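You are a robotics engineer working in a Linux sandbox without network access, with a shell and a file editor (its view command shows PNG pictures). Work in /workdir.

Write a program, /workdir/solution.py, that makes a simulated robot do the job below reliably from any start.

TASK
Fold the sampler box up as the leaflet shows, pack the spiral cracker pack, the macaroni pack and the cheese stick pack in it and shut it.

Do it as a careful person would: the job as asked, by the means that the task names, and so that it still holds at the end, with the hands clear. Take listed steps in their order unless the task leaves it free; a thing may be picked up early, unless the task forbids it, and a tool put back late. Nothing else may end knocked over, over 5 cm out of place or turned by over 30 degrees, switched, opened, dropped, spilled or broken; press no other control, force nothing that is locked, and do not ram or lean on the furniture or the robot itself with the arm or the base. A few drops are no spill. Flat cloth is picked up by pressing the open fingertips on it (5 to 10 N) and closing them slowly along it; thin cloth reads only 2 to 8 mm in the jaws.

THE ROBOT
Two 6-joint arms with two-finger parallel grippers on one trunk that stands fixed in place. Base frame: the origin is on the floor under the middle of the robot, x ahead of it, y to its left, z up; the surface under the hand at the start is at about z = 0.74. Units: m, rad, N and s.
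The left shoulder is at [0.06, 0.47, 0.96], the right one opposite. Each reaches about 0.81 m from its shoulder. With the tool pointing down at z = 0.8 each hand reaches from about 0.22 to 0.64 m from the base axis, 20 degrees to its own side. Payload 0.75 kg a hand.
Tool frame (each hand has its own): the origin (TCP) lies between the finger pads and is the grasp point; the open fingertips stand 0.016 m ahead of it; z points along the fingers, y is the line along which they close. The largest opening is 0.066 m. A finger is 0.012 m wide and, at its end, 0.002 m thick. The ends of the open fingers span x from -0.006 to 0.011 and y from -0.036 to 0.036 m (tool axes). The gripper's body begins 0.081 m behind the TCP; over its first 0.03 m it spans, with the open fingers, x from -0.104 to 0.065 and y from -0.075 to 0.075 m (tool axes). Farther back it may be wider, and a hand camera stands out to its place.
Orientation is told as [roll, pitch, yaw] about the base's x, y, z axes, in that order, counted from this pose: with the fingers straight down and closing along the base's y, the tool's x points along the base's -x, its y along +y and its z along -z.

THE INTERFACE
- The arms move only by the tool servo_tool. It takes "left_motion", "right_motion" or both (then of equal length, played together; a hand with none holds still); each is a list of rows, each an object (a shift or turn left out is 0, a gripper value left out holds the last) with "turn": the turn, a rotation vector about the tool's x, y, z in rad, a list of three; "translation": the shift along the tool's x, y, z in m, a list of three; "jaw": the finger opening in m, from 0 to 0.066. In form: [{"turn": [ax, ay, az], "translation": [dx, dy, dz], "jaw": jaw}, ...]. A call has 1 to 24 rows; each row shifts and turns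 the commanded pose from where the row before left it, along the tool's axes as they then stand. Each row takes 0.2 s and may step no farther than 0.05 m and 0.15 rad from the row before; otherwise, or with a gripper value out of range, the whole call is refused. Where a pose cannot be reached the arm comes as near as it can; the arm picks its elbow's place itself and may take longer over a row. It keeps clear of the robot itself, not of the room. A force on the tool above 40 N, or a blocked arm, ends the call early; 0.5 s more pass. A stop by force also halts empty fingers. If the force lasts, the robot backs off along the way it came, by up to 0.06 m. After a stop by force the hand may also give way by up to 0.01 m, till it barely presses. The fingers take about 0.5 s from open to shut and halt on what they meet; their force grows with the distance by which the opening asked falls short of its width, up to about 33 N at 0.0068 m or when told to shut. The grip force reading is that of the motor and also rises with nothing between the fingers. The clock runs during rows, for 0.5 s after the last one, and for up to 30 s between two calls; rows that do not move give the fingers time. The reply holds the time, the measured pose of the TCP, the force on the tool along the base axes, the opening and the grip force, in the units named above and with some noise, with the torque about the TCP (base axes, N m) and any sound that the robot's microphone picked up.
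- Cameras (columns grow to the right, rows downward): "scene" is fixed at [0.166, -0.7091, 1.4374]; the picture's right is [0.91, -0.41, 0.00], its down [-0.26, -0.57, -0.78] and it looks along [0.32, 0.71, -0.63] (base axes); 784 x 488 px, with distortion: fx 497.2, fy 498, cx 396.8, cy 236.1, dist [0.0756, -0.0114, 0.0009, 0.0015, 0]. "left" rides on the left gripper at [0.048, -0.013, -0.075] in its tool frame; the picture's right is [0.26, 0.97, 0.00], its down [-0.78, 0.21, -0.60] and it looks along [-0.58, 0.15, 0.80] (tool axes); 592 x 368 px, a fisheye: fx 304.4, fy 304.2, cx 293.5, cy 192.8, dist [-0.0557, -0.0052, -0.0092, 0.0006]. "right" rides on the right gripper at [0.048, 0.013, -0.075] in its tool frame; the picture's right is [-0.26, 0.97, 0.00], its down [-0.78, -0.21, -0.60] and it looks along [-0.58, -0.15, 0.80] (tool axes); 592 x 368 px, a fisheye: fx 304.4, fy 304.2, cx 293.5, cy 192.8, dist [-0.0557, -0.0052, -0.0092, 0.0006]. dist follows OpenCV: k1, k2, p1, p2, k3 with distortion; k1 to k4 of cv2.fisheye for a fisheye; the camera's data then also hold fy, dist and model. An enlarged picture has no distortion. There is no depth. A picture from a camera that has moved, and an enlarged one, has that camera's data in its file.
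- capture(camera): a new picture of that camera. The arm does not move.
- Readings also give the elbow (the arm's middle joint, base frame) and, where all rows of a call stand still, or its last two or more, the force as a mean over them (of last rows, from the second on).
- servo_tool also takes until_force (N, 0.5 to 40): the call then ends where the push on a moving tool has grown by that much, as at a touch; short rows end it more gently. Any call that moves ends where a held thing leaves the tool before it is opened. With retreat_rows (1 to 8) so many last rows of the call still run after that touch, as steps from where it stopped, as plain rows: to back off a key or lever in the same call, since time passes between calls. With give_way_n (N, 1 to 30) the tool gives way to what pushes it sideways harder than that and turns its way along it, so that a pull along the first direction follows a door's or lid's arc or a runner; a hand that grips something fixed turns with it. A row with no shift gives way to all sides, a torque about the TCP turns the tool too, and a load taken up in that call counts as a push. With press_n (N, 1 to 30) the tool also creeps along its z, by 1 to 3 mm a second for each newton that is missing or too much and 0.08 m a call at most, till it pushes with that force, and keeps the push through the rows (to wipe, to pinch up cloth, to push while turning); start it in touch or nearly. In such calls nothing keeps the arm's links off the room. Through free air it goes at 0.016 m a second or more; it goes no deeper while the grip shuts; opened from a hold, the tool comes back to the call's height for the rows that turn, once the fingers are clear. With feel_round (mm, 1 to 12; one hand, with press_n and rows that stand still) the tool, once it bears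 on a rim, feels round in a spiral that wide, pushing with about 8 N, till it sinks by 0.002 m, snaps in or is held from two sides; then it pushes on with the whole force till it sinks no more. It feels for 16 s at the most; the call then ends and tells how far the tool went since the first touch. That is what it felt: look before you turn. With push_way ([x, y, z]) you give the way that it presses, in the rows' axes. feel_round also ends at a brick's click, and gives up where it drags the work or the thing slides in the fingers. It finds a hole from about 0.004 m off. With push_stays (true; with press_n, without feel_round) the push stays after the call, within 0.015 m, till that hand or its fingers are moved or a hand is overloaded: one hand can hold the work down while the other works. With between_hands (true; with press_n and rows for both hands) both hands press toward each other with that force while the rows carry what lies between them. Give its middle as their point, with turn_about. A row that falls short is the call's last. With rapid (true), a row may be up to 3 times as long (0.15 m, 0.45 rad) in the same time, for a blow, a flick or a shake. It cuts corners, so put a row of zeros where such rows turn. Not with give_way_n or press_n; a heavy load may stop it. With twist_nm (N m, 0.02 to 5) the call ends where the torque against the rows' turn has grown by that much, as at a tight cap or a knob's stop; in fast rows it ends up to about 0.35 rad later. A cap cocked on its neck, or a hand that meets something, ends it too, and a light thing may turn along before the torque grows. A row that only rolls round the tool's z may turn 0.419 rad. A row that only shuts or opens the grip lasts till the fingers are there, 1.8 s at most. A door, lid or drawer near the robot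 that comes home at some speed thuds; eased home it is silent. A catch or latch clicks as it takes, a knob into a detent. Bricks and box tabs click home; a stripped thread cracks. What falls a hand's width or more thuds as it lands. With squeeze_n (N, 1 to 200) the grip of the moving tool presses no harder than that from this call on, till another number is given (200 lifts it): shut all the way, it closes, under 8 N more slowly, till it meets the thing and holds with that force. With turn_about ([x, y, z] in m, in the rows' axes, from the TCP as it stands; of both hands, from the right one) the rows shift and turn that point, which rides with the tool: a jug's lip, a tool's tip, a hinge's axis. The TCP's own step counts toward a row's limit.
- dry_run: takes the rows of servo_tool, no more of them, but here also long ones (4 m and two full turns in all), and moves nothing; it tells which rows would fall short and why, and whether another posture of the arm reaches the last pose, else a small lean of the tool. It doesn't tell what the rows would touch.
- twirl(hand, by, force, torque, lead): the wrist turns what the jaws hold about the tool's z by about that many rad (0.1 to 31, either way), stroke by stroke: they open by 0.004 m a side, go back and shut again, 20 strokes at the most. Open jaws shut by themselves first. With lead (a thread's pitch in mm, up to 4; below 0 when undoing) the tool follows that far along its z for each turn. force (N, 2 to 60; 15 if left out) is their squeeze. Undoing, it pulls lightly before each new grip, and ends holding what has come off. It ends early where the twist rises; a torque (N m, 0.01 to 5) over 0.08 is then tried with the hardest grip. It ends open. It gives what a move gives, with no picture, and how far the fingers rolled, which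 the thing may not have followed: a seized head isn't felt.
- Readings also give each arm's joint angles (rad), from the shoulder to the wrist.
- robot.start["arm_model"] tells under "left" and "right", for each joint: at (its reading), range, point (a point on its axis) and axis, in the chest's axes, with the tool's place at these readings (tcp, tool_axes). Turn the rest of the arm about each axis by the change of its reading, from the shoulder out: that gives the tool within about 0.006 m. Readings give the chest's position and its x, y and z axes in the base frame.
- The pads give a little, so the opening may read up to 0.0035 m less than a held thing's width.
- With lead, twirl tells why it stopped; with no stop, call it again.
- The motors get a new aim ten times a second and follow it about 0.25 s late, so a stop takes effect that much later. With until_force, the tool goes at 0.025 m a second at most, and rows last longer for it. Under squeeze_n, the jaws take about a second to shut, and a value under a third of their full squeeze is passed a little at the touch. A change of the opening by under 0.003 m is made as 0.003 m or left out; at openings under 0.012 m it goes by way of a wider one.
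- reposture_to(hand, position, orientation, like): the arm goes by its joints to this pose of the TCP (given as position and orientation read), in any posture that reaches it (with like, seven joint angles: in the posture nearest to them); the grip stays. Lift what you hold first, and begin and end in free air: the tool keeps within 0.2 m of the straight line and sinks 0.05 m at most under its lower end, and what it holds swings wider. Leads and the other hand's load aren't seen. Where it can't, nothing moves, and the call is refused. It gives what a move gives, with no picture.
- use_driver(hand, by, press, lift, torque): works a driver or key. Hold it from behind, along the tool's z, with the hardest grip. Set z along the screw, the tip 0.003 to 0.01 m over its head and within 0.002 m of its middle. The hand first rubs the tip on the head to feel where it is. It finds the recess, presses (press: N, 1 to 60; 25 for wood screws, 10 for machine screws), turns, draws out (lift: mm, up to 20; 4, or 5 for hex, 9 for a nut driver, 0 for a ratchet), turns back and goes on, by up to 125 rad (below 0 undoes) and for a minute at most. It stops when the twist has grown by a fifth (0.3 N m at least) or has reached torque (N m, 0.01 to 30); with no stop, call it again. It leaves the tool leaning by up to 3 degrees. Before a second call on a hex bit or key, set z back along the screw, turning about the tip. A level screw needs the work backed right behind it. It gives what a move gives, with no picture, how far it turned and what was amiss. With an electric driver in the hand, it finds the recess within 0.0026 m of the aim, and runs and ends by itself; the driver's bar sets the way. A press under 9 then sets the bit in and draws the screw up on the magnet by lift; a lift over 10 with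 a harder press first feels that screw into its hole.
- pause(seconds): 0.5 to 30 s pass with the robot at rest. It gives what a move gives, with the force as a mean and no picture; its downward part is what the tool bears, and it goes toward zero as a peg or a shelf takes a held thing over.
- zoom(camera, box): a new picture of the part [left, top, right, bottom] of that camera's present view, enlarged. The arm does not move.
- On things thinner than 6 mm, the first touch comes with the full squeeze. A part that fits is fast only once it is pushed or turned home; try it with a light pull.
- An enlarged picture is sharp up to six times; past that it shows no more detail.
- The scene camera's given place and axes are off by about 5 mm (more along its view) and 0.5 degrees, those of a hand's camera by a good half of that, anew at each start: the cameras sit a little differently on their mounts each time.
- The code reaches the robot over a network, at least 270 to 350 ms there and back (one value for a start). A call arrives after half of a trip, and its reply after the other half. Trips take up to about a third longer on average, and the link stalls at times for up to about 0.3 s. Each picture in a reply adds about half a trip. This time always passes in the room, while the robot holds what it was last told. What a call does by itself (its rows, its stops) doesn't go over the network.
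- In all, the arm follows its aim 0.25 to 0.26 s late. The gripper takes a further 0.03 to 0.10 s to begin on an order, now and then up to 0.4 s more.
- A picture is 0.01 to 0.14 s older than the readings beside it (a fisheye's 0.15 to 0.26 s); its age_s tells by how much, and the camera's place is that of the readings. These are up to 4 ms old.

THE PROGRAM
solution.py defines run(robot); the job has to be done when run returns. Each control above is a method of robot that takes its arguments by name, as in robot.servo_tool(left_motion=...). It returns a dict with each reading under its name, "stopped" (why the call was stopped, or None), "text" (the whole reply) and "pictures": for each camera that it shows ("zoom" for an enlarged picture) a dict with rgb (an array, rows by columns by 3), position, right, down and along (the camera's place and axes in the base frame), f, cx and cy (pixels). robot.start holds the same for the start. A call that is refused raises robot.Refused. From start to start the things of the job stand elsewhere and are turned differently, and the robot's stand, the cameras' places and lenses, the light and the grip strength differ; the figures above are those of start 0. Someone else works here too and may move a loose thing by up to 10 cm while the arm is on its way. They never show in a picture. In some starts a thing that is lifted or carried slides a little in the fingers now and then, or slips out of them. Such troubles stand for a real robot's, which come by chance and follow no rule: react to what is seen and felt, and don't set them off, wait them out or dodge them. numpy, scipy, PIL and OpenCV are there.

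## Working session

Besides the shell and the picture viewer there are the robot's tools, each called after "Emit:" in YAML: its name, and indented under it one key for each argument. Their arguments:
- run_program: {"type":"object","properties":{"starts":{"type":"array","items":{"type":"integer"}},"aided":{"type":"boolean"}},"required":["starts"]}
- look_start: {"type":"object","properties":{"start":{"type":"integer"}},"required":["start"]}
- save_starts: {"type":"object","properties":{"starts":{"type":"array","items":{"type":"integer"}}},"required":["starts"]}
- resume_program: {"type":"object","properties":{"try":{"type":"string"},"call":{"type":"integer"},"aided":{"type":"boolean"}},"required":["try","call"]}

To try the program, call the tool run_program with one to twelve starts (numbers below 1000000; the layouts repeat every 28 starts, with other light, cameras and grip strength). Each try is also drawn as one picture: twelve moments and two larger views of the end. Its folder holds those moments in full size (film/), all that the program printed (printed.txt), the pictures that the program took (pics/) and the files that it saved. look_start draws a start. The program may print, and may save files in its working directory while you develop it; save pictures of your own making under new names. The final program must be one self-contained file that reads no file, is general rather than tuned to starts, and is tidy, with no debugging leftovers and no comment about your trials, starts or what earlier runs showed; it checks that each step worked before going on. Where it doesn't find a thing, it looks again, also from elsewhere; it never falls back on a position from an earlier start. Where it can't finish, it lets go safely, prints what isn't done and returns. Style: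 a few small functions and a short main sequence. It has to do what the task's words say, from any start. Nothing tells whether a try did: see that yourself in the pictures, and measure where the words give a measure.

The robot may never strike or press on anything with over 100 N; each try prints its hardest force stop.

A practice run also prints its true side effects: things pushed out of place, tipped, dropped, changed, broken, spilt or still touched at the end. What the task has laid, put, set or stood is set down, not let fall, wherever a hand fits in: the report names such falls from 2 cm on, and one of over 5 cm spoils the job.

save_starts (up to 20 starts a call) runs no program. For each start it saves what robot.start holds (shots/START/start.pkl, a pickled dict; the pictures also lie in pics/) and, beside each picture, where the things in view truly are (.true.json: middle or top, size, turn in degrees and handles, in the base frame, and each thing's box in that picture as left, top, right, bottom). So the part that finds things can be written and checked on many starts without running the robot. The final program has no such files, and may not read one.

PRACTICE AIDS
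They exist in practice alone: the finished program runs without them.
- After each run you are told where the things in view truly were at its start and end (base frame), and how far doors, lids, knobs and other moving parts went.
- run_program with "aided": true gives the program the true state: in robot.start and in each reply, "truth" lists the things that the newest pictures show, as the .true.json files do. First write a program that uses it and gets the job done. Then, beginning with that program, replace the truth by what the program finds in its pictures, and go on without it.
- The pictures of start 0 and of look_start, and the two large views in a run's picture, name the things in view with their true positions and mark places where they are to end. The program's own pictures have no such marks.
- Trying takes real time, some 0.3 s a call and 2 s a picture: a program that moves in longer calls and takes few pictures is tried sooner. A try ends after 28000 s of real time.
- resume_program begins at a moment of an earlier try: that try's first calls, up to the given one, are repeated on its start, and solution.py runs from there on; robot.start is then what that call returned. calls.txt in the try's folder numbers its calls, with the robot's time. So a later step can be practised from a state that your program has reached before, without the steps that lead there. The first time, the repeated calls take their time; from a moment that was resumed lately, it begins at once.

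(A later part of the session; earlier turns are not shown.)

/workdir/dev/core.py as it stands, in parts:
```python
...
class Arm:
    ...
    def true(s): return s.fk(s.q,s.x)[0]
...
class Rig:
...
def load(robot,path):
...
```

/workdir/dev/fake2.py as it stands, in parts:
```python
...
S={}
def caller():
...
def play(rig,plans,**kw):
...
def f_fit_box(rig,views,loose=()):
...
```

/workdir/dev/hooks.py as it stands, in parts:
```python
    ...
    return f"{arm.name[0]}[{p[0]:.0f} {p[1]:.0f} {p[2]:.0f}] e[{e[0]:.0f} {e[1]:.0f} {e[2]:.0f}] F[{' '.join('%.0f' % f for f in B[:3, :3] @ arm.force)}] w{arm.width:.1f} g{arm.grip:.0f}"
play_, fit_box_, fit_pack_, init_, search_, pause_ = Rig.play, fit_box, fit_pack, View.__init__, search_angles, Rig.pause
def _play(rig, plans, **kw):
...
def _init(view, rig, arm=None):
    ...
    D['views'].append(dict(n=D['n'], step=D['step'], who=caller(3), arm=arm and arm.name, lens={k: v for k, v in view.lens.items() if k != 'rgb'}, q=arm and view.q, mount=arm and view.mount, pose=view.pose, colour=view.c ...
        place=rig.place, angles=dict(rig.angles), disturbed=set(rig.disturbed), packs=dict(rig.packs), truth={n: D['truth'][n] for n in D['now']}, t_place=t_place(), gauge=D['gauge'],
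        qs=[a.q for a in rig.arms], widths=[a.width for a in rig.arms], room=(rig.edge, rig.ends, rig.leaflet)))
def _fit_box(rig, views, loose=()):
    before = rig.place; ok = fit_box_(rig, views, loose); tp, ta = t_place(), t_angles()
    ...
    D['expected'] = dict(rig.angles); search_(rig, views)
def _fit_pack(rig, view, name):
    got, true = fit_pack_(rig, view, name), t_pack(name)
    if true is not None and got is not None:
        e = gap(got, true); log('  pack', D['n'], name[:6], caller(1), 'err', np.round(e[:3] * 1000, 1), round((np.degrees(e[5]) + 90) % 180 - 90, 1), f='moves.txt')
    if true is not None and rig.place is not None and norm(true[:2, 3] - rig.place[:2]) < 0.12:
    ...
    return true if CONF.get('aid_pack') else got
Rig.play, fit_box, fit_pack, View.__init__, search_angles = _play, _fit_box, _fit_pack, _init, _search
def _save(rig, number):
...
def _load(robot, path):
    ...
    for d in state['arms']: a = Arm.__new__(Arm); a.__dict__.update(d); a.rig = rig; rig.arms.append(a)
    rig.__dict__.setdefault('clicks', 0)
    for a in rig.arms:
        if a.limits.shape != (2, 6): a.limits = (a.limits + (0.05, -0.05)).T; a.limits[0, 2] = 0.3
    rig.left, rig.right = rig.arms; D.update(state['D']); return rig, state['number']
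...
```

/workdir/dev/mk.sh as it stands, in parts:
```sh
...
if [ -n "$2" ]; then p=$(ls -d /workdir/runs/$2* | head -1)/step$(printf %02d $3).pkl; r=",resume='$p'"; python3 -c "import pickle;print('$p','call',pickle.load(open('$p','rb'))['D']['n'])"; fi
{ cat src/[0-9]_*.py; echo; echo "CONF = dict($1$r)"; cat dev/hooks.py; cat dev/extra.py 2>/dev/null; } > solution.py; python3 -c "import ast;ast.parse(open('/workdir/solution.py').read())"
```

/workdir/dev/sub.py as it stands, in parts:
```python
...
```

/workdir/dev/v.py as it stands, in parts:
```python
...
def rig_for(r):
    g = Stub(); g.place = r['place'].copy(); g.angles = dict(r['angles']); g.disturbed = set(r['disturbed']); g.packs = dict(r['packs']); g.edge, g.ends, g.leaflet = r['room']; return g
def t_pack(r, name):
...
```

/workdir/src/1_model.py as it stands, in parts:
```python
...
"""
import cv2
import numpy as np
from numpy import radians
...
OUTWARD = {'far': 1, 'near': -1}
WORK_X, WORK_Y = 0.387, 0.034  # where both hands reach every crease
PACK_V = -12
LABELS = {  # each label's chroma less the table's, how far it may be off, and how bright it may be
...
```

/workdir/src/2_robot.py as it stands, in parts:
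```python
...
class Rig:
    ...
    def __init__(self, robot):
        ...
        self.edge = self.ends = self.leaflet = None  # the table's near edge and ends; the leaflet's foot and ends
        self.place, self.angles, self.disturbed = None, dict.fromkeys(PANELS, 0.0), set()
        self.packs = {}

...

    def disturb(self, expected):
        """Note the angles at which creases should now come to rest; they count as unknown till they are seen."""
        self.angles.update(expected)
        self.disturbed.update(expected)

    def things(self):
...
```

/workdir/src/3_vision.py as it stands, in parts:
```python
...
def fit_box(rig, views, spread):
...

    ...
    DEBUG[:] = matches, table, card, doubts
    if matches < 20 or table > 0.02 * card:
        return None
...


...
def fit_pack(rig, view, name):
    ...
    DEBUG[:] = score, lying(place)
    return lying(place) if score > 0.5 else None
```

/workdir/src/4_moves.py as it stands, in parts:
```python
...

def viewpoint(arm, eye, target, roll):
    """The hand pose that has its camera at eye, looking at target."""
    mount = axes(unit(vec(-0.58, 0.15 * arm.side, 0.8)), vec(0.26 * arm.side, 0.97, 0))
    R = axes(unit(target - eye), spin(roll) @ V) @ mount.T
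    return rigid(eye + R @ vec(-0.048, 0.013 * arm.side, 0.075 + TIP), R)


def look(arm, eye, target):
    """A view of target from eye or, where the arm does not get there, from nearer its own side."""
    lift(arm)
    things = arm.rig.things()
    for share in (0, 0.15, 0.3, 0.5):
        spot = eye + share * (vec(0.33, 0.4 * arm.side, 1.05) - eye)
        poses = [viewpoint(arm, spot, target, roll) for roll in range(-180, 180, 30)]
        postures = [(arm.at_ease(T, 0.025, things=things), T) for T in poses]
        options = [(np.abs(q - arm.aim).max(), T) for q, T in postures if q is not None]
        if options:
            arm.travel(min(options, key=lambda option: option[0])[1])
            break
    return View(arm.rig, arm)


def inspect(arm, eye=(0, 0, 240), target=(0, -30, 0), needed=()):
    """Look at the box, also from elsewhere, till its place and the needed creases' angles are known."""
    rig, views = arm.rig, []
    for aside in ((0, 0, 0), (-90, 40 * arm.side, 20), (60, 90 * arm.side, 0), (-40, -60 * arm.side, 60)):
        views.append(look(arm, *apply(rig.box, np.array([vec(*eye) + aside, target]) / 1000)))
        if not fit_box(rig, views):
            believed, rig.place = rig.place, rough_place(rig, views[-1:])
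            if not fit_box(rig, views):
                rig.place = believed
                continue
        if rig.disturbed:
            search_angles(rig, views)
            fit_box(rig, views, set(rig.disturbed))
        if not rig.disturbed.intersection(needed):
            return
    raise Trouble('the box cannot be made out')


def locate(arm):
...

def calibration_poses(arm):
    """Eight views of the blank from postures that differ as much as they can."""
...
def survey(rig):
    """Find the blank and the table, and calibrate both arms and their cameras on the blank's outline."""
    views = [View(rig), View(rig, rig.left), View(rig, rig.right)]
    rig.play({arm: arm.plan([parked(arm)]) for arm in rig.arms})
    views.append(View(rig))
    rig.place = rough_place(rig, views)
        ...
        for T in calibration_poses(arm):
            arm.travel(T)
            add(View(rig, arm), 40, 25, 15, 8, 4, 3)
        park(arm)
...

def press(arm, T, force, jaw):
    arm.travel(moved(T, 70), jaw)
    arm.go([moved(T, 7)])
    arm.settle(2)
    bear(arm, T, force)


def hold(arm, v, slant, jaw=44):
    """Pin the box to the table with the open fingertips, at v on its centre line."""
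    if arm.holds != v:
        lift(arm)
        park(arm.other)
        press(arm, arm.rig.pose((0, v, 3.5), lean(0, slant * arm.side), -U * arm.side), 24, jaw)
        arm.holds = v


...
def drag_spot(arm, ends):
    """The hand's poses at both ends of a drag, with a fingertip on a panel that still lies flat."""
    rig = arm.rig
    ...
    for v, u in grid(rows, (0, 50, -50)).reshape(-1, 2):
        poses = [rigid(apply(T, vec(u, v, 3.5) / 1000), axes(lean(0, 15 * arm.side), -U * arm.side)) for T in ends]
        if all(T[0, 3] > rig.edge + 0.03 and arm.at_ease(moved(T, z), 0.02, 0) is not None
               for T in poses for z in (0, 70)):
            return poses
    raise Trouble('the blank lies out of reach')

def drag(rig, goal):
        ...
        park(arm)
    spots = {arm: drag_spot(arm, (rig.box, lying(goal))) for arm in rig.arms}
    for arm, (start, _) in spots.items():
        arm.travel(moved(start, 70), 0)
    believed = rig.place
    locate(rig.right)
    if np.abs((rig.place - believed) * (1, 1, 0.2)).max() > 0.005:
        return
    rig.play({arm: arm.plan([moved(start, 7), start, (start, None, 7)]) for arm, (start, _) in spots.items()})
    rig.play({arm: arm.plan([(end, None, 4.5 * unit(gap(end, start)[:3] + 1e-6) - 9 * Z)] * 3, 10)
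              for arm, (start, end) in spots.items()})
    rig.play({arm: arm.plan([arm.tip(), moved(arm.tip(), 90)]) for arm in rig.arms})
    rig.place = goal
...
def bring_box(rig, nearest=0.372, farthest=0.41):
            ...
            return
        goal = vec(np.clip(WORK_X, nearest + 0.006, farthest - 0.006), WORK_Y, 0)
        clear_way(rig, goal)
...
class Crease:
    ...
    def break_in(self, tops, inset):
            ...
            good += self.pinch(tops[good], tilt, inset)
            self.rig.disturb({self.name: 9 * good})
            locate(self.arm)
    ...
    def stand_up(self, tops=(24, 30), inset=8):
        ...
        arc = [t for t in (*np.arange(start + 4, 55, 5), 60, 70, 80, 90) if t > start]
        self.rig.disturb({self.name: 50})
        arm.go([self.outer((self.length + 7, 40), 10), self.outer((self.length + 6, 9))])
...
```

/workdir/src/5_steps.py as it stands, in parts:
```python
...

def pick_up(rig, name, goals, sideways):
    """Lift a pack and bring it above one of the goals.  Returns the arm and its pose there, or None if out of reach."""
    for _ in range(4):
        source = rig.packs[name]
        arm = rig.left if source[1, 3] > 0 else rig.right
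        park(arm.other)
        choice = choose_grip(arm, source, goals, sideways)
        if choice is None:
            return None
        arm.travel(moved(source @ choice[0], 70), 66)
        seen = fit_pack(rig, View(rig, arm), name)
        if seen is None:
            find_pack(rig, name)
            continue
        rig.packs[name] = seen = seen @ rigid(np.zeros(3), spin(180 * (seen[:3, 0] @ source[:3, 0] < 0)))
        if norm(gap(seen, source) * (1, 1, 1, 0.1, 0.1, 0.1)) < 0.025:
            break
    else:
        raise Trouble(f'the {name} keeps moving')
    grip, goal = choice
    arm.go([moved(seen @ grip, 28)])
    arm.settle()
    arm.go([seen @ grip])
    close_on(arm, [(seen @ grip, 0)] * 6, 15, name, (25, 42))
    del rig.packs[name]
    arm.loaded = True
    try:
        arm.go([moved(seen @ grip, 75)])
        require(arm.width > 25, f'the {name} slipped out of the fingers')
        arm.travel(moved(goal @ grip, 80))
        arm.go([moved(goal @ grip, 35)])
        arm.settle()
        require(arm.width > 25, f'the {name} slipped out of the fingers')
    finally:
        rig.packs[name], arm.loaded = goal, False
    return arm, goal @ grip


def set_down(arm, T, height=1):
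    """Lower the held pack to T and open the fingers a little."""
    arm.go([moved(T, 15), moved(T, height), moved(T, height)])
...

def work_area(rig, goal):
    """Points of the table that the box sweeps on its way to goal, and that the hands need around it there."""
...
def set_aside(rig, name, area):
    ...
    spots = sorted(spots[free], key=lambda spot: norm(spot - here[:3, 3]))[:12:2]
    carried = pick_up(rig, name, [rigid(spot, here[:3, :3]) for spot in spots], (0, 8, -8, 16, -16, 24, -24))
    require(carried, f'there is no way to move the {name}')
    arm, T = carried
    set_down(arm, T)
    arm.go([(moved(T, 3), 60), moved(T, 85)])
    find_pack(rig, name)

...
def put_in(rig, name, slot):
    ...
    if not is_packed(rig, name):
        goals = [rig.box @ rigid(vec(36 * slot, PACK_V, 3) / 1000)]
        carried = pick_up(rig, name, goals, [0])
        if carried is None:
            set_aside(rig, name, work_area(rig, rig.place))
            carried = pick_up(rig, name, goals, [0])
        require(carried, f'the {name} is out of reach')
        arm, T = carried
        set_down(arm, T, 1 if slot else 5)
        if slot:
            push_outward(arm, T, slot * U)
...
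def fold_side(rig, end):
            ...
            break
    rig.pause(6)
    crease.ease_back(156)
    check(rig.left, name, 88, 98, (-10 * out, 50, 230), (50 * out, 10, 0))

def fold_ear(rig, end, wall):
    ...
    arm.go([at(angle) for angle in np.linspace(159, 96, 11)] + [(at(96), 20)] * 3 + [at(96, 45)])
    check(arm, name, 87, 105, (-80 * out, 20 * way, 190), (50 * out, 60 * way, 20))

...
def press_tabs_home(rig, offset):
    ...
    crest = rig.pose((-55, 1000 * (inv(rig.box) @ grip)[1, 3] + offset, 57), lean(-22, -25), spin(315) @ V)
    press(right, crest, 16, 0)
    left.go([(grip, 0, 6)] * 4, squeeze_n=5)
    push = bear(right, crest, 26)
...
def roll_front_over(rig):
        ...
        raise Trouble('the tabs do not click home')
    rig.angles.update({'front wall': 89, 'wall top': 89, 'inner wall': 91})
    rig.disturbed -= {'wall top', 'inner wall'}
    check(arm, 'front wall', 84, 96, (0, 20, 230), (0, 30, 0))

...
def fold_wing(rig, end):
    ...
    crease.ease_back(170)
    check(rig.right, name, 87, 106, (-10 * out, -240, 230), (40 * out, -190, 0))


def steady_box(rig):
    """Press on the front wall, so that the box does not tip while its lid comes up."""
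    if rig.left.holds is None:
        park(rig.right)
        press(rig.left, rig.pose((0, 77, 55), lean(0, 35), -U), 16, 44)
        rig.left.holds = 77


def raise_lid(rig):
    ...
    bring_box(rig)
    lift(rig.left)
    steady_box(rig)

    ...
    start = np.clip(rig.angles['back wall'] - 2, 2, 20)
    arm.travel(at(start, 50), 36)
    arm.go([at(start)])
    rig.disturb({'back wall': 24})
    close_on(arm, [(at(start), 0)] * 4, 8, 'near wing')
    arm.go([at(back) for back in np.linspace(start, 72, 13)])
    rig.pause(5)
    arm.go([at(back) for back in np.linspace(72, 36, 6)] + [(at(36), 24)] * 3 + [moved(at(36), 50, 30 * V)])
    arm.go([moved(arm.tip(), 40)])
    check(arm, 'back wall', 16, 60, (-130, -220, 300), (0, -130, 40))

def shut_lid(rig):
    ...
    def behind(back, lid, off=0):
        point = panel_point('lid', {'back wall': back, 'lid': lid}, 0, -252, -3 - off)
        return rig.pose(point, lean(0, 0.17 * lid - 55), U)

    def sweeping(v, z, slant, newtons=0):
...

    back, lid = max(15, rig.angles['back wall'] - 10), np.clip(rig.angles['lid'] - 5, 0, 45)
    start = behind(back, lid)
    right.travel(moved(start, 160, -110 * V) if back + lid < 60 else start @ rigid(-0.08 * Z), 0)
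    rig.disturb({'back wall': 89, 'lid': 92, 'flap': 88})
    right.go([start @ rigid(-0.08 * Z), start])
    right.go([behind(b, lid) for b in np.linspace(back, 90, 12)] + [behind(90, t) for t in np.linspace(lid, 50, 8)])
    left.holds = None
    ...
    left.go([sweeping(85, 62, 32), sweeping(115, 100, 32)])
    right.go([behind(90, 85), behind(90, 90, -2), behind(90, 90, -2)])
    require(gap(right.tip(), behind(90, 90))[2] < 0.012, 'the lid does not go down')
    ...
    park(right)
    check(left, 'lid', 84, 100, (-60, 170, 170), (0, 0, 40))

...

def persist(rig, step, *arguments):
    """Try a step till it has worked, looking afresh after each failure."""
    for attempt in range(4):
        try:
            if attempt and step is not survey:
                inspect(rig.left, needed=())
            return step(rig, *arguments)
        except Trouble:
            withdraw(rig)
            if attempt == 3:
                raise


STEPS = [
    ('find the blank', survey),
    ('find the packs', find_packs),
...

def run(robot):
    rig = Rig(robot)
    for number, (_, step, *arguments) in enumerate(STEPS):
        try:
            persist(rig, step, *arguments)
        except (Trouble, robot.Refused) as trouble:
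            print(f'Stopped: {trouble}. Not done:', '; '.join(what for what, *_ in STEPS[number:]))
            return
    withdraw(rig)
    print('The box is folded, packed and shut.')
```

```bash
cd /workdir && python3 - <<'E'
import sys,re; sys.path.insert(0,'dev')
from sub import sub
sub(3,"score > 0.5 else","score > 0.56 else")
sub(3,"table > 0.02 * card","table > 0.04 * card")
sub(1,"WORK_X, WORK_Y = 0.387, 0.034  # where both hands reach every crease\nPACK_V = -12","WORK_Y = 0.034  # where both hands reach every crease\nPACK_V = -9")
sub(2,"self.place, self.angles, self.disturbed = None, dict.fromkeys(PANELS, 0.0), set()","self.place, self.angles, self.doubts = None, dict.fromkeys(CREASES, 0.0), dict.fromkeys(CREASES, 0.0)")
sub(2,'''    def disturb(self, expected):
        """Note the angles at which creases should now come to rest; they count as unknown till they are seen."""
        self.angles.update(expected)
        self.disturbed.update(expected)
''','''    def expect(self, angles, doubt=40):
        """Note the angles at which creases should now come to rest, and by how much they may be off."""
        self.angles.update(angles)
        self.doubts.update(dict.fromkeys(angles, doubt))
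''')
s=open('src/4_moves.py').read()
a=s.index('def viewpoint'); b=s.index('def calibration_poses')
s=s[:a]+'''def viewpoint(arm, eye, target, roll):
    """The hand pose that has its camera at eye, with target in sight just beyond the fingertips."""
    gaze = axes(unit(vec(-0.44, 0.11 * arm.side, 0.9)), vec(0.26 * arm.side, 0.97, 0))
    R = axes(unit(target - eye), spin(roll) @ V) @ gaze.T
    return rigid(eye + R @ vec(-0.048, 0.013 * arm.side, 0.075 + TIP), R)


def look(arm, eye, target):
    """A view of target from eye or, where the arm does not get there, from nearer its own side."""
    lift(arm)
    things = arm.rig.things()
    for share in (0, 0.15, 0.3, 0.5):
        spot = eye + share * (vec(0.33, 0.4 * arm.side, 1.05) - eye)
        poses = [viewpoint(arm, spot, target, roll) for roll in range(-180, 180, 30)]
        postures = [(arm.at_ease(T, 0.025, things=things), T) for T in poses]
        options = [(np.abs(q - arm.aim).max(), T) for q, T in postures if q is not None]
        if options:
            arm.travel(min(options, key=lambda option: option[0])[1], None if arm.loaded else 66)
            break
    return View(arm.rig, arm)


def inspect(arm, eye=(0, 0, 250), target=(0, -30, 0)):
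    """Look at the box, also from elsewhere, till its place is known."""
    rig, views = arm.rig, []
    for aside in ((0, 0, 0), (-90, 40 * arm.side, 20), (60, 90 * arm.side, 0), (-40, -60 * arm.side, 60)):
        views.append(look(arm, *apply(rig.box, np.array([vec(*eye) + aside, target]) / 1000)))
        doubt = fit_box(rig, views, 0.01)
        if doubt is None:
            views = views[-1:]
            rig.place = rough_place(rig, views)
            doubt = fit_box(rig, views, 0.01)
        if doubt is None:
            rig.expect({name: rig.angles[name] for name in CREASES if rig.doubts[name] and name != 'wall top'})
        elif doubt < 0.0016:
            return
    raise Trouble('the box cannot be made out')


def locate(arm):
    """Follow the box's small shifts from where the hand is, or else from above."""
    rig, believed, here, jaw = arm.rig, arm.rig.place, arm.tip(arm.aim), arm.width
    if fit_box(rig, [View(rig, arm)], 0.0025) is None:
        inspect(arm)
        arm.travel(moved(here, max(0, 70 - 1000 * (here[2, 3] - TABLE))), None if arm.loaded else np.clip(jaw, 0, 66))
    require(np.abs((rig.place - believed) * (1, 1, 0.2)).max() < 0.012, 'the box has moved')


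def check(arm, name, low, high, eye, target):
    """See that a crease has come to rest between low and high."""
    inspect(arm, eye, target)
    require(low <= arm.rig.angles[name] <= high, f'the {name} stands at {arm.rig.angles[name]:.0f} degrees')


'''+s[b:]
open('src/4_moves.py','w').write(s)
sub(4,'''    views = [View(rig), View(rig, rig.left), View(rig, rig.right)]
    rig.play({arm: arm.plan([parked(arm)]) for arm in rig.arms})
''','''    rig.left.errors, rig.right.errors = np.zeros((2, 18))
    views = [View(rig), View(rig, rig.left), View(rig, rig.right)]
    rig.play({arm: arm.plan([parked(arm)]) for arm in rig.arms})
''')
sub(4,"            arm.travel(T)\n            add(","            arm.travel(T, 66)\n            add(")
sub(4,'''def press(arm, T, force, jaw):
    arm.travel(moved(T, 70), jaw)
    arm.go([moved(T, 7)])
    arm.settle(2)
    bear(arm, T, force)


def hold(arm, v, slant, jaw=44):
    """Pin the box to the table with the open fingertips, at v on its centre line."""
    if arm.holds != v:
        lift(arm)
        park(arm.other)
        press(arm, arm.rig.pose((0, v, 3.5), lean(0, slant * arm.side), -U * arm.side), 24, jaw)
        arm.holds = v
''','''def press(arm, T, force):
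    arm.go([moved(T, 7)])
    arm.settle(2)
    bear(arm, T, force)


def hold(arm, v, slant, jaw=44, z=3.5, force=24):
    """Pin the box to the table with the open fingertips, at v on its centre line."""
    if arm.holds != v:
        spot = lambda: arm.rig.pose((0, v, z), lean(0, slant * arm.side), -U * arm.side)
        lift(arm)
        park(arm.other)
        arm.travel(moved(spot(), 70), jaw)
        locate(arm)
        press(arm, spot(), force)
        arm.holds = v
''')
sub(4,'''    spots = {arm: drag_spot(arm, (rig.box, lying(goal))) for arm in rig.arms}
    for arm, (start, _) in spots.items():
        arm.travel(moved(start, 70), 0)
    believed = rig.place
    locate(rig.right)
    if np.abs((rig.place - believed) * (1, 1, 0.2)).max() > 0.005:
        return
    rig.play({arm: arm.plan([moved(start, 7), start, (start, None, 7)]) for arm, (start, _) in spots.items()})
    rig.play({arm: arm.plan([(end, None, 4.5 * unit(gap(end, start)[:3] + 1e-6) - 9 * Z)] * 3, 10)
              for arm, (start, end) in spots.items()})
''','''    grips = {arm: drag_spot(arm, (rig.box, lying(goal))) for arm in rig.arms}
    for arm in rig.arms:
        arm.travel(moved(rig.box @ grips[arm], 70), 66)
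    locate(rig.right)
    spots = {arm: (rig.box @ grip, lying(goal) @ grip) for arm, grip in grips.items()}
    rig.play({arm: arm.plan([(moved(start, z), 0) for z in (70, 60, 40, 20, 7, 0)] + [(start, 0, 10)])
              for arm, (start, _) in spots.items()})
    rig.play({arm: arm.plan([(end, None, 6.5 * unit(gap(end, start)[:3] + 1e-6) - 12 * Z)] * 3, 10)
              for arm, (start, end) in spots.items()})
''')
sub(4,'''    """The hand's poses at both ends of a drag, with a fingertip on a panel that still lies flat."""''','''    """A hand pose in the box's frame, on a panel that still lies flat, that is in reach at both ends of a drag."""''')
sub(4,'''        poses = [rigid(apply(T, vec(u, v, 3.5) / 1000), axes(lean(0, 15 * arm.side), -U * arm.side)) for T in ends]
        if all(T[0, 3] > rig.edge + 0.03 and arm.at_ease(moved(T, z), 0.02, 0) is not None
               for T in poses for z in (0, 70)):
            return poses
''','''        grip = rigid(vec(u, v, 3.5) / 1000, axes(lean(0, 15 * arm.side), -U * arm.side))
        if all((T @ grip)[0, 3] > rig.edge + 0.03 and arm.at_ease(moved(T @ grip, z), 0.02, 0) is not None
               for T in ends for z in (0, 70)):
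            return grip
''')
sub(4,"goal = vec(np.clip(WORK_X, nearest + 0.006, farthest - 0.006), WORK_Y, 0)","goal = vec((nearest + farthest) / 2, WORK_Y, 0)")
sub(4,"self.rig.disturb({self.name: 9 * good})","self.rig.expect({self.name: 10 * good}, 5)")
sub(4,"self.rig.disturb({self.name: 50})","self.rig.expect({self.name: 50})")
s=open('src/5_steps.py').read().replace('rig.disturb(','rig.expect(')
a=s.index('def pick_up'); b=s.index('def work_area')
s=s[:a]+'''def pick_up(rig, name, goals, sideways):
    """Grip a pack.  Returns the arm and its poses at the pack and at one of the goals, or None if out of reach."""
    for _ in range(4):
        source = rig.packs[name]
        arm = rig.left if source[1, 3] > 0 else rig.right
        lift(arm)
        park(arm.other)
        choice = choose_grip(arm, source, goals, sideways)
        if choice is None:
            return None
        grip, goal = choice
        arm.travel(moved(source @ grip, 70), 66)
        seen = fit_pack(rig, View(rig, arm), name)
        if seen is None:
            find_pack(rig, name)
            continue
        rig.packs[name] = seen = seen @ rigid(np.zeros(3), spin(180 * (seen[:3, 0] @ source[:3, 0] < 0)))
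        if norm(gap(seen, source) * (1, 1, 1, 0.1, 0.1, 0.1)) < 0.025:
            arm.go([moved(seen @ grip, 28)])
            arm.settle()
            arm.go([seen @ grip])
            close_on(arm, [(seen @ grip, 0)] * 6, 15, name, (25, 42))
            return arm, seen @ grip, goal @ grip
    raise Trouble(f'the {name} keeps moving')


def set_down(arm, T):
    """Lower the held pack to T and open the fingers a little."""
    arm.go([moved(T, 15), T, T])
    arm.go([(T, arm.width + 5)] * 3)
    arm.loaded = False


def carry(arm, name, source, goal, into_box=False):
    """Take the held pack from source to goal and set it down; if that fails, put it back.  Returns where it went."""
    rig, box, arm.loaded = arm.rig, arm.rig.box, True
    pack = rig.packs.pop(name)
    try:
        arm.go([moved(source, 75)])
        require(arm.width > 25, f'the {name} slipped out of the fingers')
        arm.travel(moved(goal, 80))
        if into_box:
            locate(arm)
            goal = rig.box @ inv(box) @ goal
        arm.go([moved(goal, 55)])
        arm.settle()
        require(arm.width > 25, f'the {name} slipped out of the fingers')
        set_down(arm, moved(goal, 1))
        pack = goal @ inv(source) @ pack
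    except Trouble:
        if arm.width > 25:
            lift(arm)
            arm.travel(moved(source, 75))
            set_down(arm, moved(source, 1))
        raise
    finally:
        rig.packs[name], arm.loaded = pack, False
    return goal


'''+s[b:]
open('src/5_steps.py','w').write(s)
sub(5,'''    carried = pick_up(rig, name, [rigid(spot, here[:3, :3]) for spot in spots], (0, 8, -8, 16, -16, 24, -24))
    require(carried, f'there is no way to move the {name}')
    arm, T = carried
    set_down(arm, T)
    arm.go([(moved(T, 3), 60), moved(T, 85)])
''','''    held = pick_up(rig, name, [rigid(spot, here[:3, :3]) for spot in spots], (0, 8, -8, 16, -16, 24, -24))
    require(held, f'there is no way to move the {name}')
    arm, source, goal = held
    carry(arm, name, source, goal)
    arm.go([(moved(goal, 3), 60), moved(goal, 85)])
''')
sub(5,'''        goals = [rig.box @ rigid(vec(36 * slot, PACK_V, 3) / 1000)]
        carried = pick_up(rig, name, goals, [0])
        if carried is None:
            set_aside(rig, name, work_area(rig, rig.place))
            carried = pick_up(rig, name, goals, [0])
        require(carried, f'the {name} is out of reach')
        arm, T = carried
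        set_down(arm, T, 1 if slot else 5)
''','''        goals = [rig.box @ rigid(vec(36 * slot, PACK_V, 3 if slot else 7) / 1000)]
        held = pick_up(rig, name, goals, [0])
        if held is None:
            set_aside(rig, name, work_area(rig, rig.place))
            held = pick_up(rig, name, goals, [0])
        require(held, f'the {name} is out of reach')
        arm, source, goal = held
        T = carry(arm, name, source, goal, into_box=True)
''')
sub(5,"rig.expect({name: 91, f'{end} front ear': -35, f'{end} back ear': -35})","rig.expect({name: 93, f'{end} front ear': -40, f'{end} back ear': -40})")
sub(5,"check(rig.left, name, 88, 98,","check(rig.left, name, 87, 104,")
sub(5,"    rig.expect({name: 92})\n","    rig.expect({name: 93})\n    rig.expect({f'{end} side': 92}, 3)\n")
sub(5,'''    rig.pause(6)
    arm.go([at(angle) for angle in np.linspace(159, 96, 11)]''','''    rig.pause(6)
    require(arm.width > 1, f'the {name} slipped out of the fingers')
    arm.go([at(angle) for angle in np.linspace(159, 96, 11)]''')
sub(5,"check(arm, name, 87, 105,","check(arm, name, 82, 112,")
sub(5,"    press(right, crest, 16, 0)\n","    right.travel(moved(crest, 70), 0)\n    press(right, crest, 16)\n")
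sub(5,"    rig.expect({'front wall': 50, 'wall top': 34, 'inner wall': 75})\n","    rig.expect({'front wall': 50, 'inner wall': 75})\n    rig.expect({'wall top': 34}, 5)\n")
sub(5,'''    rig.angles.update({'front wall': 89, 'wall top': 89, 'inner wall': 91})
    rig.disturbed -= {'wall top', 'inner wall'}
''','''    rig.expect(dict.fromkeys(('wall top', 'inner wall', 'far front ear', 'near front ear'), 90), 1.5)
    rig.expect({'front wall': 89.5})
''')
sub(5,"    rig.expect({name: 93, 'back wall': 2})\n","    rig.expect({name: 93})\n    rig.expect({'back wall': 1}, 3)\n")
sub(5,"check(rig.right, name, 87, 106,","check(rig.right, name, 85, 110,")
sub(5,'''    if rig.left.holds is None:
        park(rig.right)
        press(rig.left, rig.pose((0, 77, 55), lean(0, 35), -U), 16, 44)
        rig.left.holds = 77
''','''    hold(rig.left, 77, 35, z=55, force=16)
''')
sub(5,"    lift(rig.left)\n    steady_box(rig)","    steady_box(rig)")
sub(5,"    arm.travel(at(start, 50), 36)\n","    arm.travel(at(start, 50), 36)\n    locate(arm)\n")
sub(5,"rig.expect({'back wall': 24})","rig.expect({'back wall': 20})")
sub(5,"    rig.pause(5)\n","    arm.settle(2)\n    rig.pause(5)\n")
sub(5,"check(arm, 'back wall', 16, 60,","check(arm, 'back wall', 11, 70,")
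sub(5,'''        point = panel_point('lid', {'back wall': back, 'lid': lid}, 0, -252, -3 - off)
        return rig.pose(point, lean(0, 0.17 * lid - 55), U)
''','''        reach, slant = (np.interp(back + lid, (6, 30), ends) for ends in ((267, 252), (45, 55)))
        point = panel_point('lid', {'back wall': back, 'lid': lid}, 0, -reach, -3 - off)
        return rig.pose(point, lean(0, 0.17 * lid - slant), U)
''')
sub(5,'''    back, lid = max(15, rig.angles['back wall'] - 10), np.clip(rig.angles['lid'] - 5, 0, 45)
    start = behind(back, lid)
    right.travel(moved(start, 160, -110 * V) if back + lid < 60 else start @ rigid(-0.08 * Z), 0)
    rig.expect({'back wall': 89, 'lid': 92, 'flap': 88})
    right.go([start @ rigid(-0.08 * Z), start])
''','''    back, lid = max(6, rig.angles['back wall'] - 14), np.clip(rig.angles['lid'] - 5, 0, 45)
    start = behind(back, lid)
    clear = moved(start, 15, -60 * V)
    right.travel(moved(clear, 90), 0)
    rig.expect({'back wall': 89, 'lid': 92, 'flap': 88})
    right.go([clear, moved(start, 0, -35 * V), start])
''')
sub(5,"behind(90, 90, -2), behind(90, 90, -2)])","behind(90, 90, -0.5), behind(90, 90, -0.5)])")
sub(5,"check(left, 'lid', 84, 100,","check(left, 'lid', 84, 104,")
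s=open('src/5_steps.py').read()
a=s.index('def persist'); b=s.index('STEPS = [')
s=s[:a]+'''def persist(rig, step, *arguments):
    """Try a step till it has worked, letting go and looking afresh after each failure."""
    for attempt in range(5):
        try:
            if attempt:
                withdraw(rig)
            if attempt and step is not survey:
                inspect(rig.left)
            return step(rig, *arguments)
        except Trouble:
            if attempt == 4:
                raise


'''+s[b:]
s=s[:s.index('def run(robot)')]+'''def run(robot):
    rig, to_do = Rig(robot), list(STEPS)
    try:
        while to_do:
            persist(rig, *to_do[0][1:])
            del to_do[0]
        print('The box is folded, packed and shut.')
    except (Trouble, robot.Refused) as trouble:
        print(f'Stopped: {trouble}. Not done:', '; '.join(what for what, *_ in to_do))
    with suppress(Trouble, robot.Refused):
        withdraw(rig)
'''
open('src/5_steps.py','w').write(s)
sub(1,'import cv2\n','from contextlib import suppress\n\nimport cv2\n')
E
grep -n "disturb" src/* ; sed -n 1,200p dev/fake2.py; cat dev/fa.sh
```

```text
# offline kinematic check of src/*.py: python3 dev/fake2.py [-v] [-x X] starts...
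import sys,os,glob,json,pickle,time,traceback
import numpy as np
src=''.join(open(f).read() for f in sorted(glob.glob('/workdir/src/[0-9]_*.py')))
G={'__name__':'sol'}; exec(compile(src,'sol','exec'),G); globals().update({k:v for k,v in G.items() if not k.startswith('__')})
VERB='-v' in sys.argv
def truth(s):
    T={}
    for f in glob.glob(f'/workdir/shots/{s}/pics/*.true.json'):
        d=json.load(open(f)); d=d if isinstance(d,list) else d.get('things',d)
        for t in d: T[t['name']]=t
    return T
S={}
def caller():
    f=sys._getframe(2); names=[]
    while f:
        if f.f_code.co_filename=='sol' and f.f_code.co_name not in('go','play','persist','run'): names.append(f.f_code.co_name+(':%d'%f.f_lineno if not names else ''))
        f=f.f_back
    return '<'.join(names[:3])
def play(rig,plans,**kw):
    rows={}
    for arm,plan in plans.items():
        starts=[arm.sent]+[q for q,_ in plan]
        rows[arm]=[(p,j) for st,(q,j) in zip(starts,plan) for p in arm.between(st,q)]
    n=max(map(len,rows.values())); st={}; who=caller()
    def note(k,v): st[k]=min(st.get(k,9),v)
    things=rig.things() if who.startswith('travel') and rig.place is not None else None
    for i in range(n):
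        for arm,pl in rows.items():
            q,j=pl[min(i,len(pl)-1)]; arm.q=arm.sent=q
            if j is not None: arm.width=max(j,3)
        if rig.leaflet is None or (i%2 and i<n-1): continue
        for arm in rows:
            q=arm.q if (i<n-1 and not np.any(arm.push)) else arm.aim; h=arm.name[0]
            note(h+'lim',np.minimum(q-arm.limits[0],arm.limits[1]-q).min()+0.05); note(h+'q4',q[4]); note(h+'elbow',q[2])
            hand,fore,dist=arm.body(q,arm.width); oh,of,od=arm.other.body(arm.other.aim if arm.other not in rows or np.any(arm.other.push) else arm.other.q,arm.other.width)
            note(h+'room',min(S['room'](hand).min(),S['room'](fore).min()-0.04)); note(h+'plat',np.maximum(hand[:,0]-0.185,hand[:,2]-0.84).min())
            note(h+'hands',min(dist(oh),od(hand))); note(h+'arms',min(dist(of)-.035,od(fore)-.035,np.linalg.norm(fore[:,None]-of,axis=2).min()-.07))
            note(h+'body',hand[:120,2].min()-0.74)
            if things is not None: note(h+'things',dist(things))
    for arm in rows:
        arm.q=arm.aim; arm.reading=arm.forward(arm.q)[0]; arm.force=-arm.push*1.5; arm.grip=5
        if arm.width<4 and 'pick_up' in who: arm.width=37
    rig.clicks+=1; S['t']+=0.2*n+0.9*((n+23)//24); S['calls']+=(n+23)//24
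    lim={'lim':0.08,'q4':0.25,'elbow':0.3,'hands':0.008,'arms':0.01,'plat':0.008,'room':0.012,'body':0.005,'things':0.008}
    bad={k:round(float(v),3) for k,v in st.items() if v<lim[k[1:]]}
    if bad or VERB: print('   ',S['step'],'|',who,*([f'{a.name[0]}{np.round(a.q,2)}' for a in rows] if VERB else []),*[f'{k}={v}' for k,v in bad.items()])
class FView:
    def __init__(s,rig,arm=None):
        s.arm=arm; S['pics']+=1; S['t']+=0.5
        if arm: 
            m=axes(unit(vec(-0.58,0.15*arm.side,0.8)),vec(0.26*arm.side,0.97,0)); s.pose=arm.tip()@rigid(vec(0.048,-0.013*arm.side,-0.075-TIP),m)
def f_fit_box(rig,views,loose=()):
    rig.disturbed-=set(loose); return True
def f_fit_pack(rig,view,name):
    if name in rig.packs and name in S['moved']: S['packs'][name]=rig.packs[name]
    T=S['packs'][name]; p=apply(np.linalg.inv(view.pose),T[:3,3])
    return T if p[2]>0 and np.hypot(p[0],p[1])/p[2]<0.9 else None
def f_survey(rig):
    t=S['truth']; b=t['sampler box']; rig.place=vec(*b['centre'][:2],np.radians((b['yaw']+360)%360-180))
    rig.edge=0.205+0.05*int('2212221001201122022220210112'[S.get('s',13)]); yc=t['sampler box leaflet']['centre'][1] if 'sampler box leaflet' in t else rig.place[1]-0.1
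    rig.leaflet=(rig.edge+0.34,yc-0.21,yc+0.21); rig.ends=(yc-0.66,yc+0.66)
    foot=rig.leaflet
    def room(points):
        x,y,z=points.T; sheet=np.maximum(foot[0]-0.005+0.25*np.minimum(z-TABLE,0.35)-x,np.maximum(y-foot[2],foot[1]-y)); return np.minimum(sheet,rig.edge+0.435-x)
    S['room']=room
    if 'cal' in sys.argv:
        rig.play({arm:arm.plan([parked(arm)]) for arm in rig.arms}); keep=rig.leaflet; rig.leaflet=rig.edge+0.335,-1,1
        for arm in rig.arms:
            for T in calibration_poses(arm): arm.travel(T)
            park(arm)
        rig.leaflet=keep
    else: rig.play({arm:arm.plan([parked(arm)]) for arm in rig.arms})
pick=G['pick_up']
def f_pick(rig,name,goals,side):
    r=pick(rig,name,goals,side)
    if r: S['moved'].add(name); S['packs'][name]=rig.packs[name]; print('    moved',name,np.round(rig.packs[name][:2,3],3)) if 'put' not in S['step'] or len(side)>1 else 0
    return r
pinch=Crease.pinch
Crease.pinch=lambda *a: pinch(*a) or True
Crease.felt_angle=lambda s:160
Rig.play=play; Rig.pause=lambda rig,s:S.__setitem__('t',S['t']+s+0.4)
G.update(View=FView,fit_box=f_fit_box,fit_pack=f_fit_pack,search_angles=lambda *a:None,pick_up=f_pick)
for s in [int(a) for a in sys.argv[1:] if a.isdigit()]:
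    class R: start=pickle.load(open(f'/workdir/shots/{s}/start.pkl','rb'))
    t=truth(s); S.update(s=s,truth=t,t=0,calls=0,pics=0,moved=set(),packs={n:lying((*t[n]['centre'][:2],np.radians(t[n]['yaw']))) if n in t else lying((.45,.5 if 'cheese' not in n else -.45,0)) for n in LABELS})
    rig=Rig(R); t0=time.time(); print('START',s)
    for what,step,*args in STEPS:
        S['step']=what
        try: (f_survey if step is survey else step)(rig,*args)
        except Trouble as e:
            tb=traceback.extract_tb(sys.exc_info()[2]); print('  TROUBLE',what,e,'<'.join(f'{f.name}:{f.lineno}' for f in tb[::-1][1:5])); 
            if step in(survey,find_packs) or 'far side' in what: break
            try: withdraw(rig)
            except Trouble as e: print('  withdraw',e)
        if what=='fold the far side up': print('    place',np.round(rig.place,3),'edge',rig.edge)
    print(f"  robot {S['t']:.0f}s calls {S['calls']} pics {S['pics']} cpu {time.time()-t0:.0f}s")
#!/bin/bash
cd /workdir; cat src/[0-9]_*.py > /tmp/sol.py
(python3 dev/fake2.py $1 $(seq 0 13) > /tmp/f1.txt 2>&1 & python3 dev/fake2.py $1 $(seq 14 27) > /tmp/f2.txt 2>&1; wait); cat /tmp/f1.txt /tmp/f2.txt > /tmp/f.txt
grep -v "robot\|place \[" /tmp/f.txt | sed 's/ the / /g;s/ pack / /;s/a pose is out of//;s/  */ /g' | cut -c1-150
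```

```bash
cd /workdir && python3 - <<'E'
import sys,re; sys.path.insert(0,'dev')
from sub import sub
sub(4,'''              for arm, (start, _) in spots.items()})
    rig.play({arm: arm.plan([(end''','''              for arm, (start, _) in spots.items()}, squeeze_n=200)
    rig.play({arm: arm.plan([(end''')
f='dev/fake2.py'
sub(f,'''def f_fit_box(rig,views,loose=()):
    rig.disturbed-=set(loose); return True''','''def f_fit_box(rig,views,spread): return 0.001''')
sub(f,'''pick=G['pick_up']
def f_pick(rig,name,goals,side):
    r=pick(rig,name,goals,side)
    if r: S['moved'].add(name); S['packs'][name]=rig.packs[name]; print('    moved',name,np.round(rig.packs[name][:2,3],3)) if 'put' not in S['step'] or len(side)>1 else 0
    return r''','''carry_=G['carry']
def f_carry(arm,name,a,b,into_box=False):
    r=carry_(arm,name,a,b,into_box); rig=arm.rig
    S['moved'].add(name); S['packs'][name]=rig.packs[name]
    return r''')
sub(f,",search_angles=lambda *a:None,pick_up=f_pick)",",carry=f_carry)")
sub(f,"if arm.width<4 and 'pick_up' in who","if arm.width<4 and 'close_on' in who and 'pick_up' in who")
f='dev/hooks.py'
s=open(f).read()
a=s.index('def _fit_box'); b=s.index('def _fit_pack')
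s=s[:a]+'''def _fit_box(rig, views, spread):
    before, loose = rig.place, [n for n in CREASES if rig.doubts[n] > 4]; expected = dict(rig.angles); doubt = fit_box_(rig, views, spread); tp, ta = t_place(), t_angles(); ok = doubt is not None
    v = views[-1]; f = v.pose[:3, 3] + v.pose[:3, 2] * (v.pose[2, 3] - TABLE) / max(0.5, -v.pose[2, 2])
    err = None if tp is None else np.r_[(apply(rig.box @ inv(lying(tp)), f) - f)[:2] * 1000, np.degrees(rig.place[2] - tp[2])]
    off = [n for n in ta if abs(rig.angles[n] - ta[n]) > 6]
    text = ' '.join(f"{SHORT[n]}={rig.angles[n]:.0f}{'?' if rig.doubts[n] > 4 else ''}/{'%.0f' % ta[n] if n in ta else '-'}" for n in SHORT if n in loose or n in off)
    big = err is not None and np.abs(err * (1, 1, 2)).max() > 3.5
    log('  fit', D['n'], caller(2), f'{doubt * 1000:.1f}' if ok else 'FAIL', f'm{DEBUG[0]} t{DEBUG[1] / max(DEBUG[2], 1):.3f}', 'err', None if err is None else np.round(err, 1), text, f='log.txt' if not ok or big or off and spread > 0.005 else 'moves.txt')
    if CONF.get('aid_box'):
        if tp is not None and (not ok or big): rig.place = tp
        for n in ta:
            if n in off or not ok and n in loose: rig.angles[n] = ta[n]
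        return doubt if ok else 0.001
    return doubt
'''+s[b:]
s=s.replace("play_, fit_box_, fit_pack_, init_, search_, pause_ = Rig.play, fit_box, fit_pack, View.__init__, search_angles, Rig.pause","play_, fit_box_, fit_pack_, init_, pause_ = Rig.play, fit_box, fit_pack, View.__init__, Rig.pause")
s=s.replace("Rig.play, fit_box, fit_pack, View.__init__, search_angles = _play, _fit_box, _fit_pack, _init, _search","Rig.play, fit_box, fit_pack, View.__init__ = _play, _fit_box, _fit_pack, _init")
s=s.replace("disturbed=set(rig.disturbed)","doubts=dict(rig.doubts)")
s=s.replace("round((np.degrees(e[5]) + 90) % 180 - 90, 1), f='moves.txt')","round((np.degrees(e[5]) + 90) % 180 - 90, 1), f'{DEBUG[0]:.2f}', f='log.txt' if norm(e[:2]) > 0.008 else 'moves.txt')")
s=s.replace("    rig.__dict__.setdefault('clicks', 0)\n","    rig.__dict__.setdefault('clicks', 0)\n    if not hasattr(rig, 'doubts'): rig.angles.pop('base'); rig.doubts = {n: 1.5 * (abs(rig.angles[n]) > 0.5) for n in CREASES}\n")
open(f,'w').write(s)
sub('dev/v.py',"g.disturbed = set(r['disturbed']);","g.doubts = dict(r.get('doubts', {}));")
E
dev/fa.sh cal | head -120
```

```text
START 0
 TROUBLE roll inner wall over tabs do not click home <module>:89
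 put spiral cracker in | lift:947<look<find_pack llim=0.055
START 1
 TROUBLE roll inner wall over tabs do not click home <module>:89
 put spiral cracker in | lift:947<look<find_pack llim=0.055
 put macaroni in | carry:1187<set_aside<put_in lroom=-0.003
 put macaroni in | travel:382<carry<set_aside lroom=0.005
START 2
 fold near side up | pinch:1082<break_in<stand_up lplat=0.007
 fold near side up | bear:959<pinch<break_in lplat=0.007
 fold near side up | pinch:1082<break_in<stand_up lplat=0.007
 fold near side up | bear:959<pinch<break_in lplat=0.007
 TROUBLE roll inner wall over tabs do not click home <module>:89
START 3
 TROUBLE roll inner wall over tabs do not click home <module>:89
 put spiral cracker in | lift:947<look<find_pack llim=0.056
START 4
 find blank | travel:382 llim=0.05
 fold far side up | drag:1016<bring_box<make_room rlim=0.05
 TROUBLE roll inner wall over tabs do not click home <module>:89
 put spiral cracker in | lift:947<look<find_pack llim=0.054
 put spiral cracker in | carry:1187<set_aside<put_in lroom=0.002
START 5
 TROUBLE roll inner wall over tabs do not click home <module>:89
 put spiral cracker in | lift:947<look<find_pack llim=0.054
START 6
 fold near side up | pinch:1082<break_in<stand_up lplat=0.007
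 fold near side up | bear:959<pinch<break_in lplat=0.007
 fold near side up | pinch:1082<break_in<stand_up lplat=0.007
 fold near side up | bear:959<pinch<break_in lplat=0.007
 TROUBLE roll inner wall over tabs do not click home <module>:89
START 7
 fold far side up | bear:959<pinch<break_in lroom=0.012
 fold far side up | bear:959<pinch<break_in lroom=0.012
 fold far side up | pinch:1086<break_in<stand_up llim=0.068
 fold far side up | pinch:1089<break_in<stand_up llim=0.068
 TROUBLE roll inner wall over tabs do not click home <module>:89
START 8
 fold far side up | bear:959<pinch<break_in lroom=0.012
 fold far side up | bear:959<pinch<break_in lroom=0.012
 fold far side up | pinch:1086<break_in<stand_up llim=0.068
 fold far side up | pinch:1089<break_in<stand_up llim=0.067
 TROUBLE roll inner wall over tabs do not click home <module>:89
START 9
 fold near side up | pinch:1082<break_in<stand_up lplat=0.007
 fold near side up | bear:959<pinch<break_in lplat=0.007
 fold near side up | pinch:1082<break_in<stand_up lplat=0.007
 fold near side up | bear:959<pinch<break_in lplat=0.007
 TROUBLE roll inner wall over tabs do not click home <module>:89
START 10
 TROUBLE roll inner wall over tabs do not click home <module>:89
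 put spiral cracker in | lift:947<look<find_pack llim=0.055
START 11
 fold far side up | bear:959<pinch<break_in lroom=0.012
 fold far side up | bear:959<pinch<break_in lroom=0.012
 fold far side up | pinch:1086<break_in<stand_up llim=0.069
 fold far side up | pinch:1089<break_in<stand_up llim=0.069
 TROUBLE roll inner wall over tabs do not click home <module>:89
START 12
 fold near side up | pinch:1082<break_in<stand_up lplat=0.007
 fold near side up | bear:959<pinch<break_in lplat=0.007
 fold near side up | pinch:1082<break_in<stand_up lplat=0.007
 fold near side up | bear:959<pinch<break_in lplat=0.007
 TROUBLE roll inner wall over tabs do not click home <module>:89
START 13
 fold near side up | pinch:1082<break_in<stand_up lplat=0.007
 fold near side up | bear:959<pinch<break_in lplat=0.007
 fold near side up | pinch:1082<break_in<stand_up lplat=0.007
 fold near side up | bear:959<pinch<break_in lplat=0.007
 TROUBLE roll inner wall over tabs do not click home <module>:89
 put spiral cracker in | carry:1187<set_aside<put_in lroom=0.01
START 14
 TROUBLE roll inner wall over tabs do not click home <module>:89
 put spiral cracker in | lift:947<look<find_pack llim=0.056
START 15
 TROUBLE roll inner wall over tabs do not click home <module>:89
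 put spiral cracker in | lift:947<look<find_pack llim=0.055
START 16
 find blank | travel:382 rlim=0.064
 fold far side up | bear:959<pinch<break_in lroom=0.012
 fold far side up | bear:959<pinch<break_in lroom=0.012
 fold far side up | pinch:1086<break_in<stand_up llim=0.068
 fold far side up | pinch:1089<break_in<stand_up llim=0.068
 TROUBLE roll inner wall over tabs do not click home <module>:89
START 17
 TROUBLE roll inner wall over tabs do not click home <module>:89
 put spiral cracker in | lift:947<look<find_pack llim=0.056
START 18
 TROUBLE roll inner wall over tabs do not click home <module>:89
 put spiral cracker in | lift:947<look<find_pack llim=0.055
START 19
 TROUBLE roll inner wall over tabs do not click home <module>:89
 put spiral cracker in | lift:947<look<find_pack llim=0.054
START 20
 TROUBLE roll inner wall over tabs do not click home <module>:89
 put spiral cracker in | lift:947<look<find_pack llim=0.054
 put spiral cracker in | pick_up:1169<put_in llim=0.068
 put spiral cracker in | close_on:988<pick_up<put_in llim=0.068
START 21
 find blank | travel:382 rlim=0.065 rplat=-0.002
 fold far side up | pinch:1086<break_in<stand_up llim=0.069
 fold far side up | pinch:1089<break_in<stand_up llim=0.069
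 TROUBLE roll inner wall over tabs do not click home <module>:89
START 22
 TROUBLE find packs cheese stick cannot be found find_packs:1289<<module>:89
START 23
 fold near side up | pinch:1082<break_in<stand_up lplat=0.007
 fold near side up | bear:959<pinch<break_in lplat=0.007
 fold near side up | pinch:1082<break_in<stand_up lplat=0.007
 fold near side up | bear:959<pinch<break_in lplat=0.007
 TROUBLE roll inner wall over tabs do not click home <module>:89
START 24
 find blank | travel:382 rlim=0.05
 TROUBLE fold far side up blank lies out of reach drag:1011<bring_box:1034<make_room:1042<fold_side:1294
START 25
 TROUBLE fold far side up blank lies out of reach drag:1011<bring_box:1034<make_room:1042<fold_side:1294
START 26
 fold near side up | pinch:1082<break_in<stand_up lplat=0.007
 fold near side up | bear:959<pinch<break_in lplat=0.007
```

```bash
cd /workdir && python3 - <<'E'
import sys,re; sys.path.insert(0,'dev')
from sub import sub
f='dev/fake2.py'
sub(f,"    rig.clicks+=1;","        if arm.width<4 and who.startswith('roll_front'): arm.width=10\n    rig.clicks+=1;")
import json,glob
for s in (22,24,25):
    T={}
    for f in glob.glob(f'/workdir/shots/{s}/pics/*.true.json'):
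        d=json.load(open(f)); d=d if isinstance(d,list) else d.get('things',d)
        for t in d: T[t['name']]=t
    print(s,{k[:14]:(T[k]['centre'][:2],T[k]['yaw']) for k in T if k.endswith('pack') or k in('sampler box','sampler box leaflet')})
E
grep -A8 "START 2[67]" /tmp/f.txt | grep TROUB; sed -n '/^def drag_spot/,/^def make_room/p' src/4_moves.py
```

```text
22 {'sampler box': ([0.451, 0.152], -165.0), 'spiral cracker': ([0.452, 0.466], 180.0), 'macaroni pack': ([0.588, 0.379], -94.0), 'cheese stick p': ([0.361, -0.301], 180.0)}
24 {'sampler box': ([0.348, 0.019], 146.0), 'spiral cracker': ([0.552, 0.273], -86.0), 'macaroni pack': ([0.387, 0.375], 78.0), 'cheese stick p': ([0.292, -0.408], 4.0)}
25 {'sampler box': ([0.401, -0.022], 144.0), 'spiral cracker': ([0.484, 0.327], -79.0), 'macaroni pack': ([0.341, 0.204], 148.0), 'cheese stick p': ([0.385, -0.392], -139.0)}
  TROUBLE roll the inner wall over the tabs do not click home <module>:89
  TROUBLE roll the inner wall over the tabs do not click home <module>:89
def drag_spot(arm, ends):
    """A hand pose in the box's frame, on a panel that still lies flat, that is in reach at both ends of a drag."""
    rig = arm.rig
    rows = (-200, -160, -250) if arm.side < 0 else (160, 110, 40) if rig.angles['front wall'] < 10 else (-10,)
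    for v, u in grid(rows, (0, 50, -50)).reshape(-1, 2):
        grip = rigid(vec(u, v, 3.5) / 1000, axes(lean(0, 15 * arm.side), -U * arm.side))
        if all((T @ grip)[0, 3] > rig.edge + 0.03 and arm.at_ease(moved(T @ grip, z), 0.02, 0) is not None
               for T in ends for z in (0, 70)):
            return grip
    raise Trouble('the blank lies out of reach')


def drag(rig, goal):
    """Slide the box to the place goal under a fingertip of each hand."""
    for arm in rig.arms:
        park(arm)
    grips = {arm: drag_spot(arm, (rig.box, lying(goal))) for arm in rig.arms}
    for arm in rig.arms:
        arm.travel(moved(rig.box @ grips[arm], 70), 66)
    locate(rig.right)
    spots = {arm: (rig.box @ grip, lying(goal) @ grip) for arm, grip in grips.items()}
    rig.play({arm: arm.plan([(moved(start, z), 0) for z in (70, 60, 40, 20, 7, 0)] + [(start, 0, 10)])
              for arm, (start, _) in spots.items()}, squeeze_n=200)
    rig.play({arm: arm.plan([(end, None, 6.5 * unit(gap(end, start)[:3] + 1e-6) - 12 * Z)] * 3, 10)
              for arm, (start, end) in spots.items()})
    rig.play({arm: arm.plan([arm.tip(), moved(arm.tip(), 90)]) for arm in rig.arms})
    rig.place = goal
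    park(rig.right)
    inspect(rig.left)


def bring_box(rig, nearest=0.372, farthest=0.41):
    """See that the box lies square before the robot, with its middle between these x."""
    for _ in range(5):
        x, y, yaw = rig.place
        if nearest <= x <= farthest and abs(y - WORK_Y) < 0.012 and abs(yaw) < radians(3):
            return
        goal = vec((nearest + farthest) / 2, WORK_Y, 0)
        clear_way(rig, goal)
        drag(rig, goal)
    raise Trouble('the box does not slide into place')


def make_room(rig, end):
```

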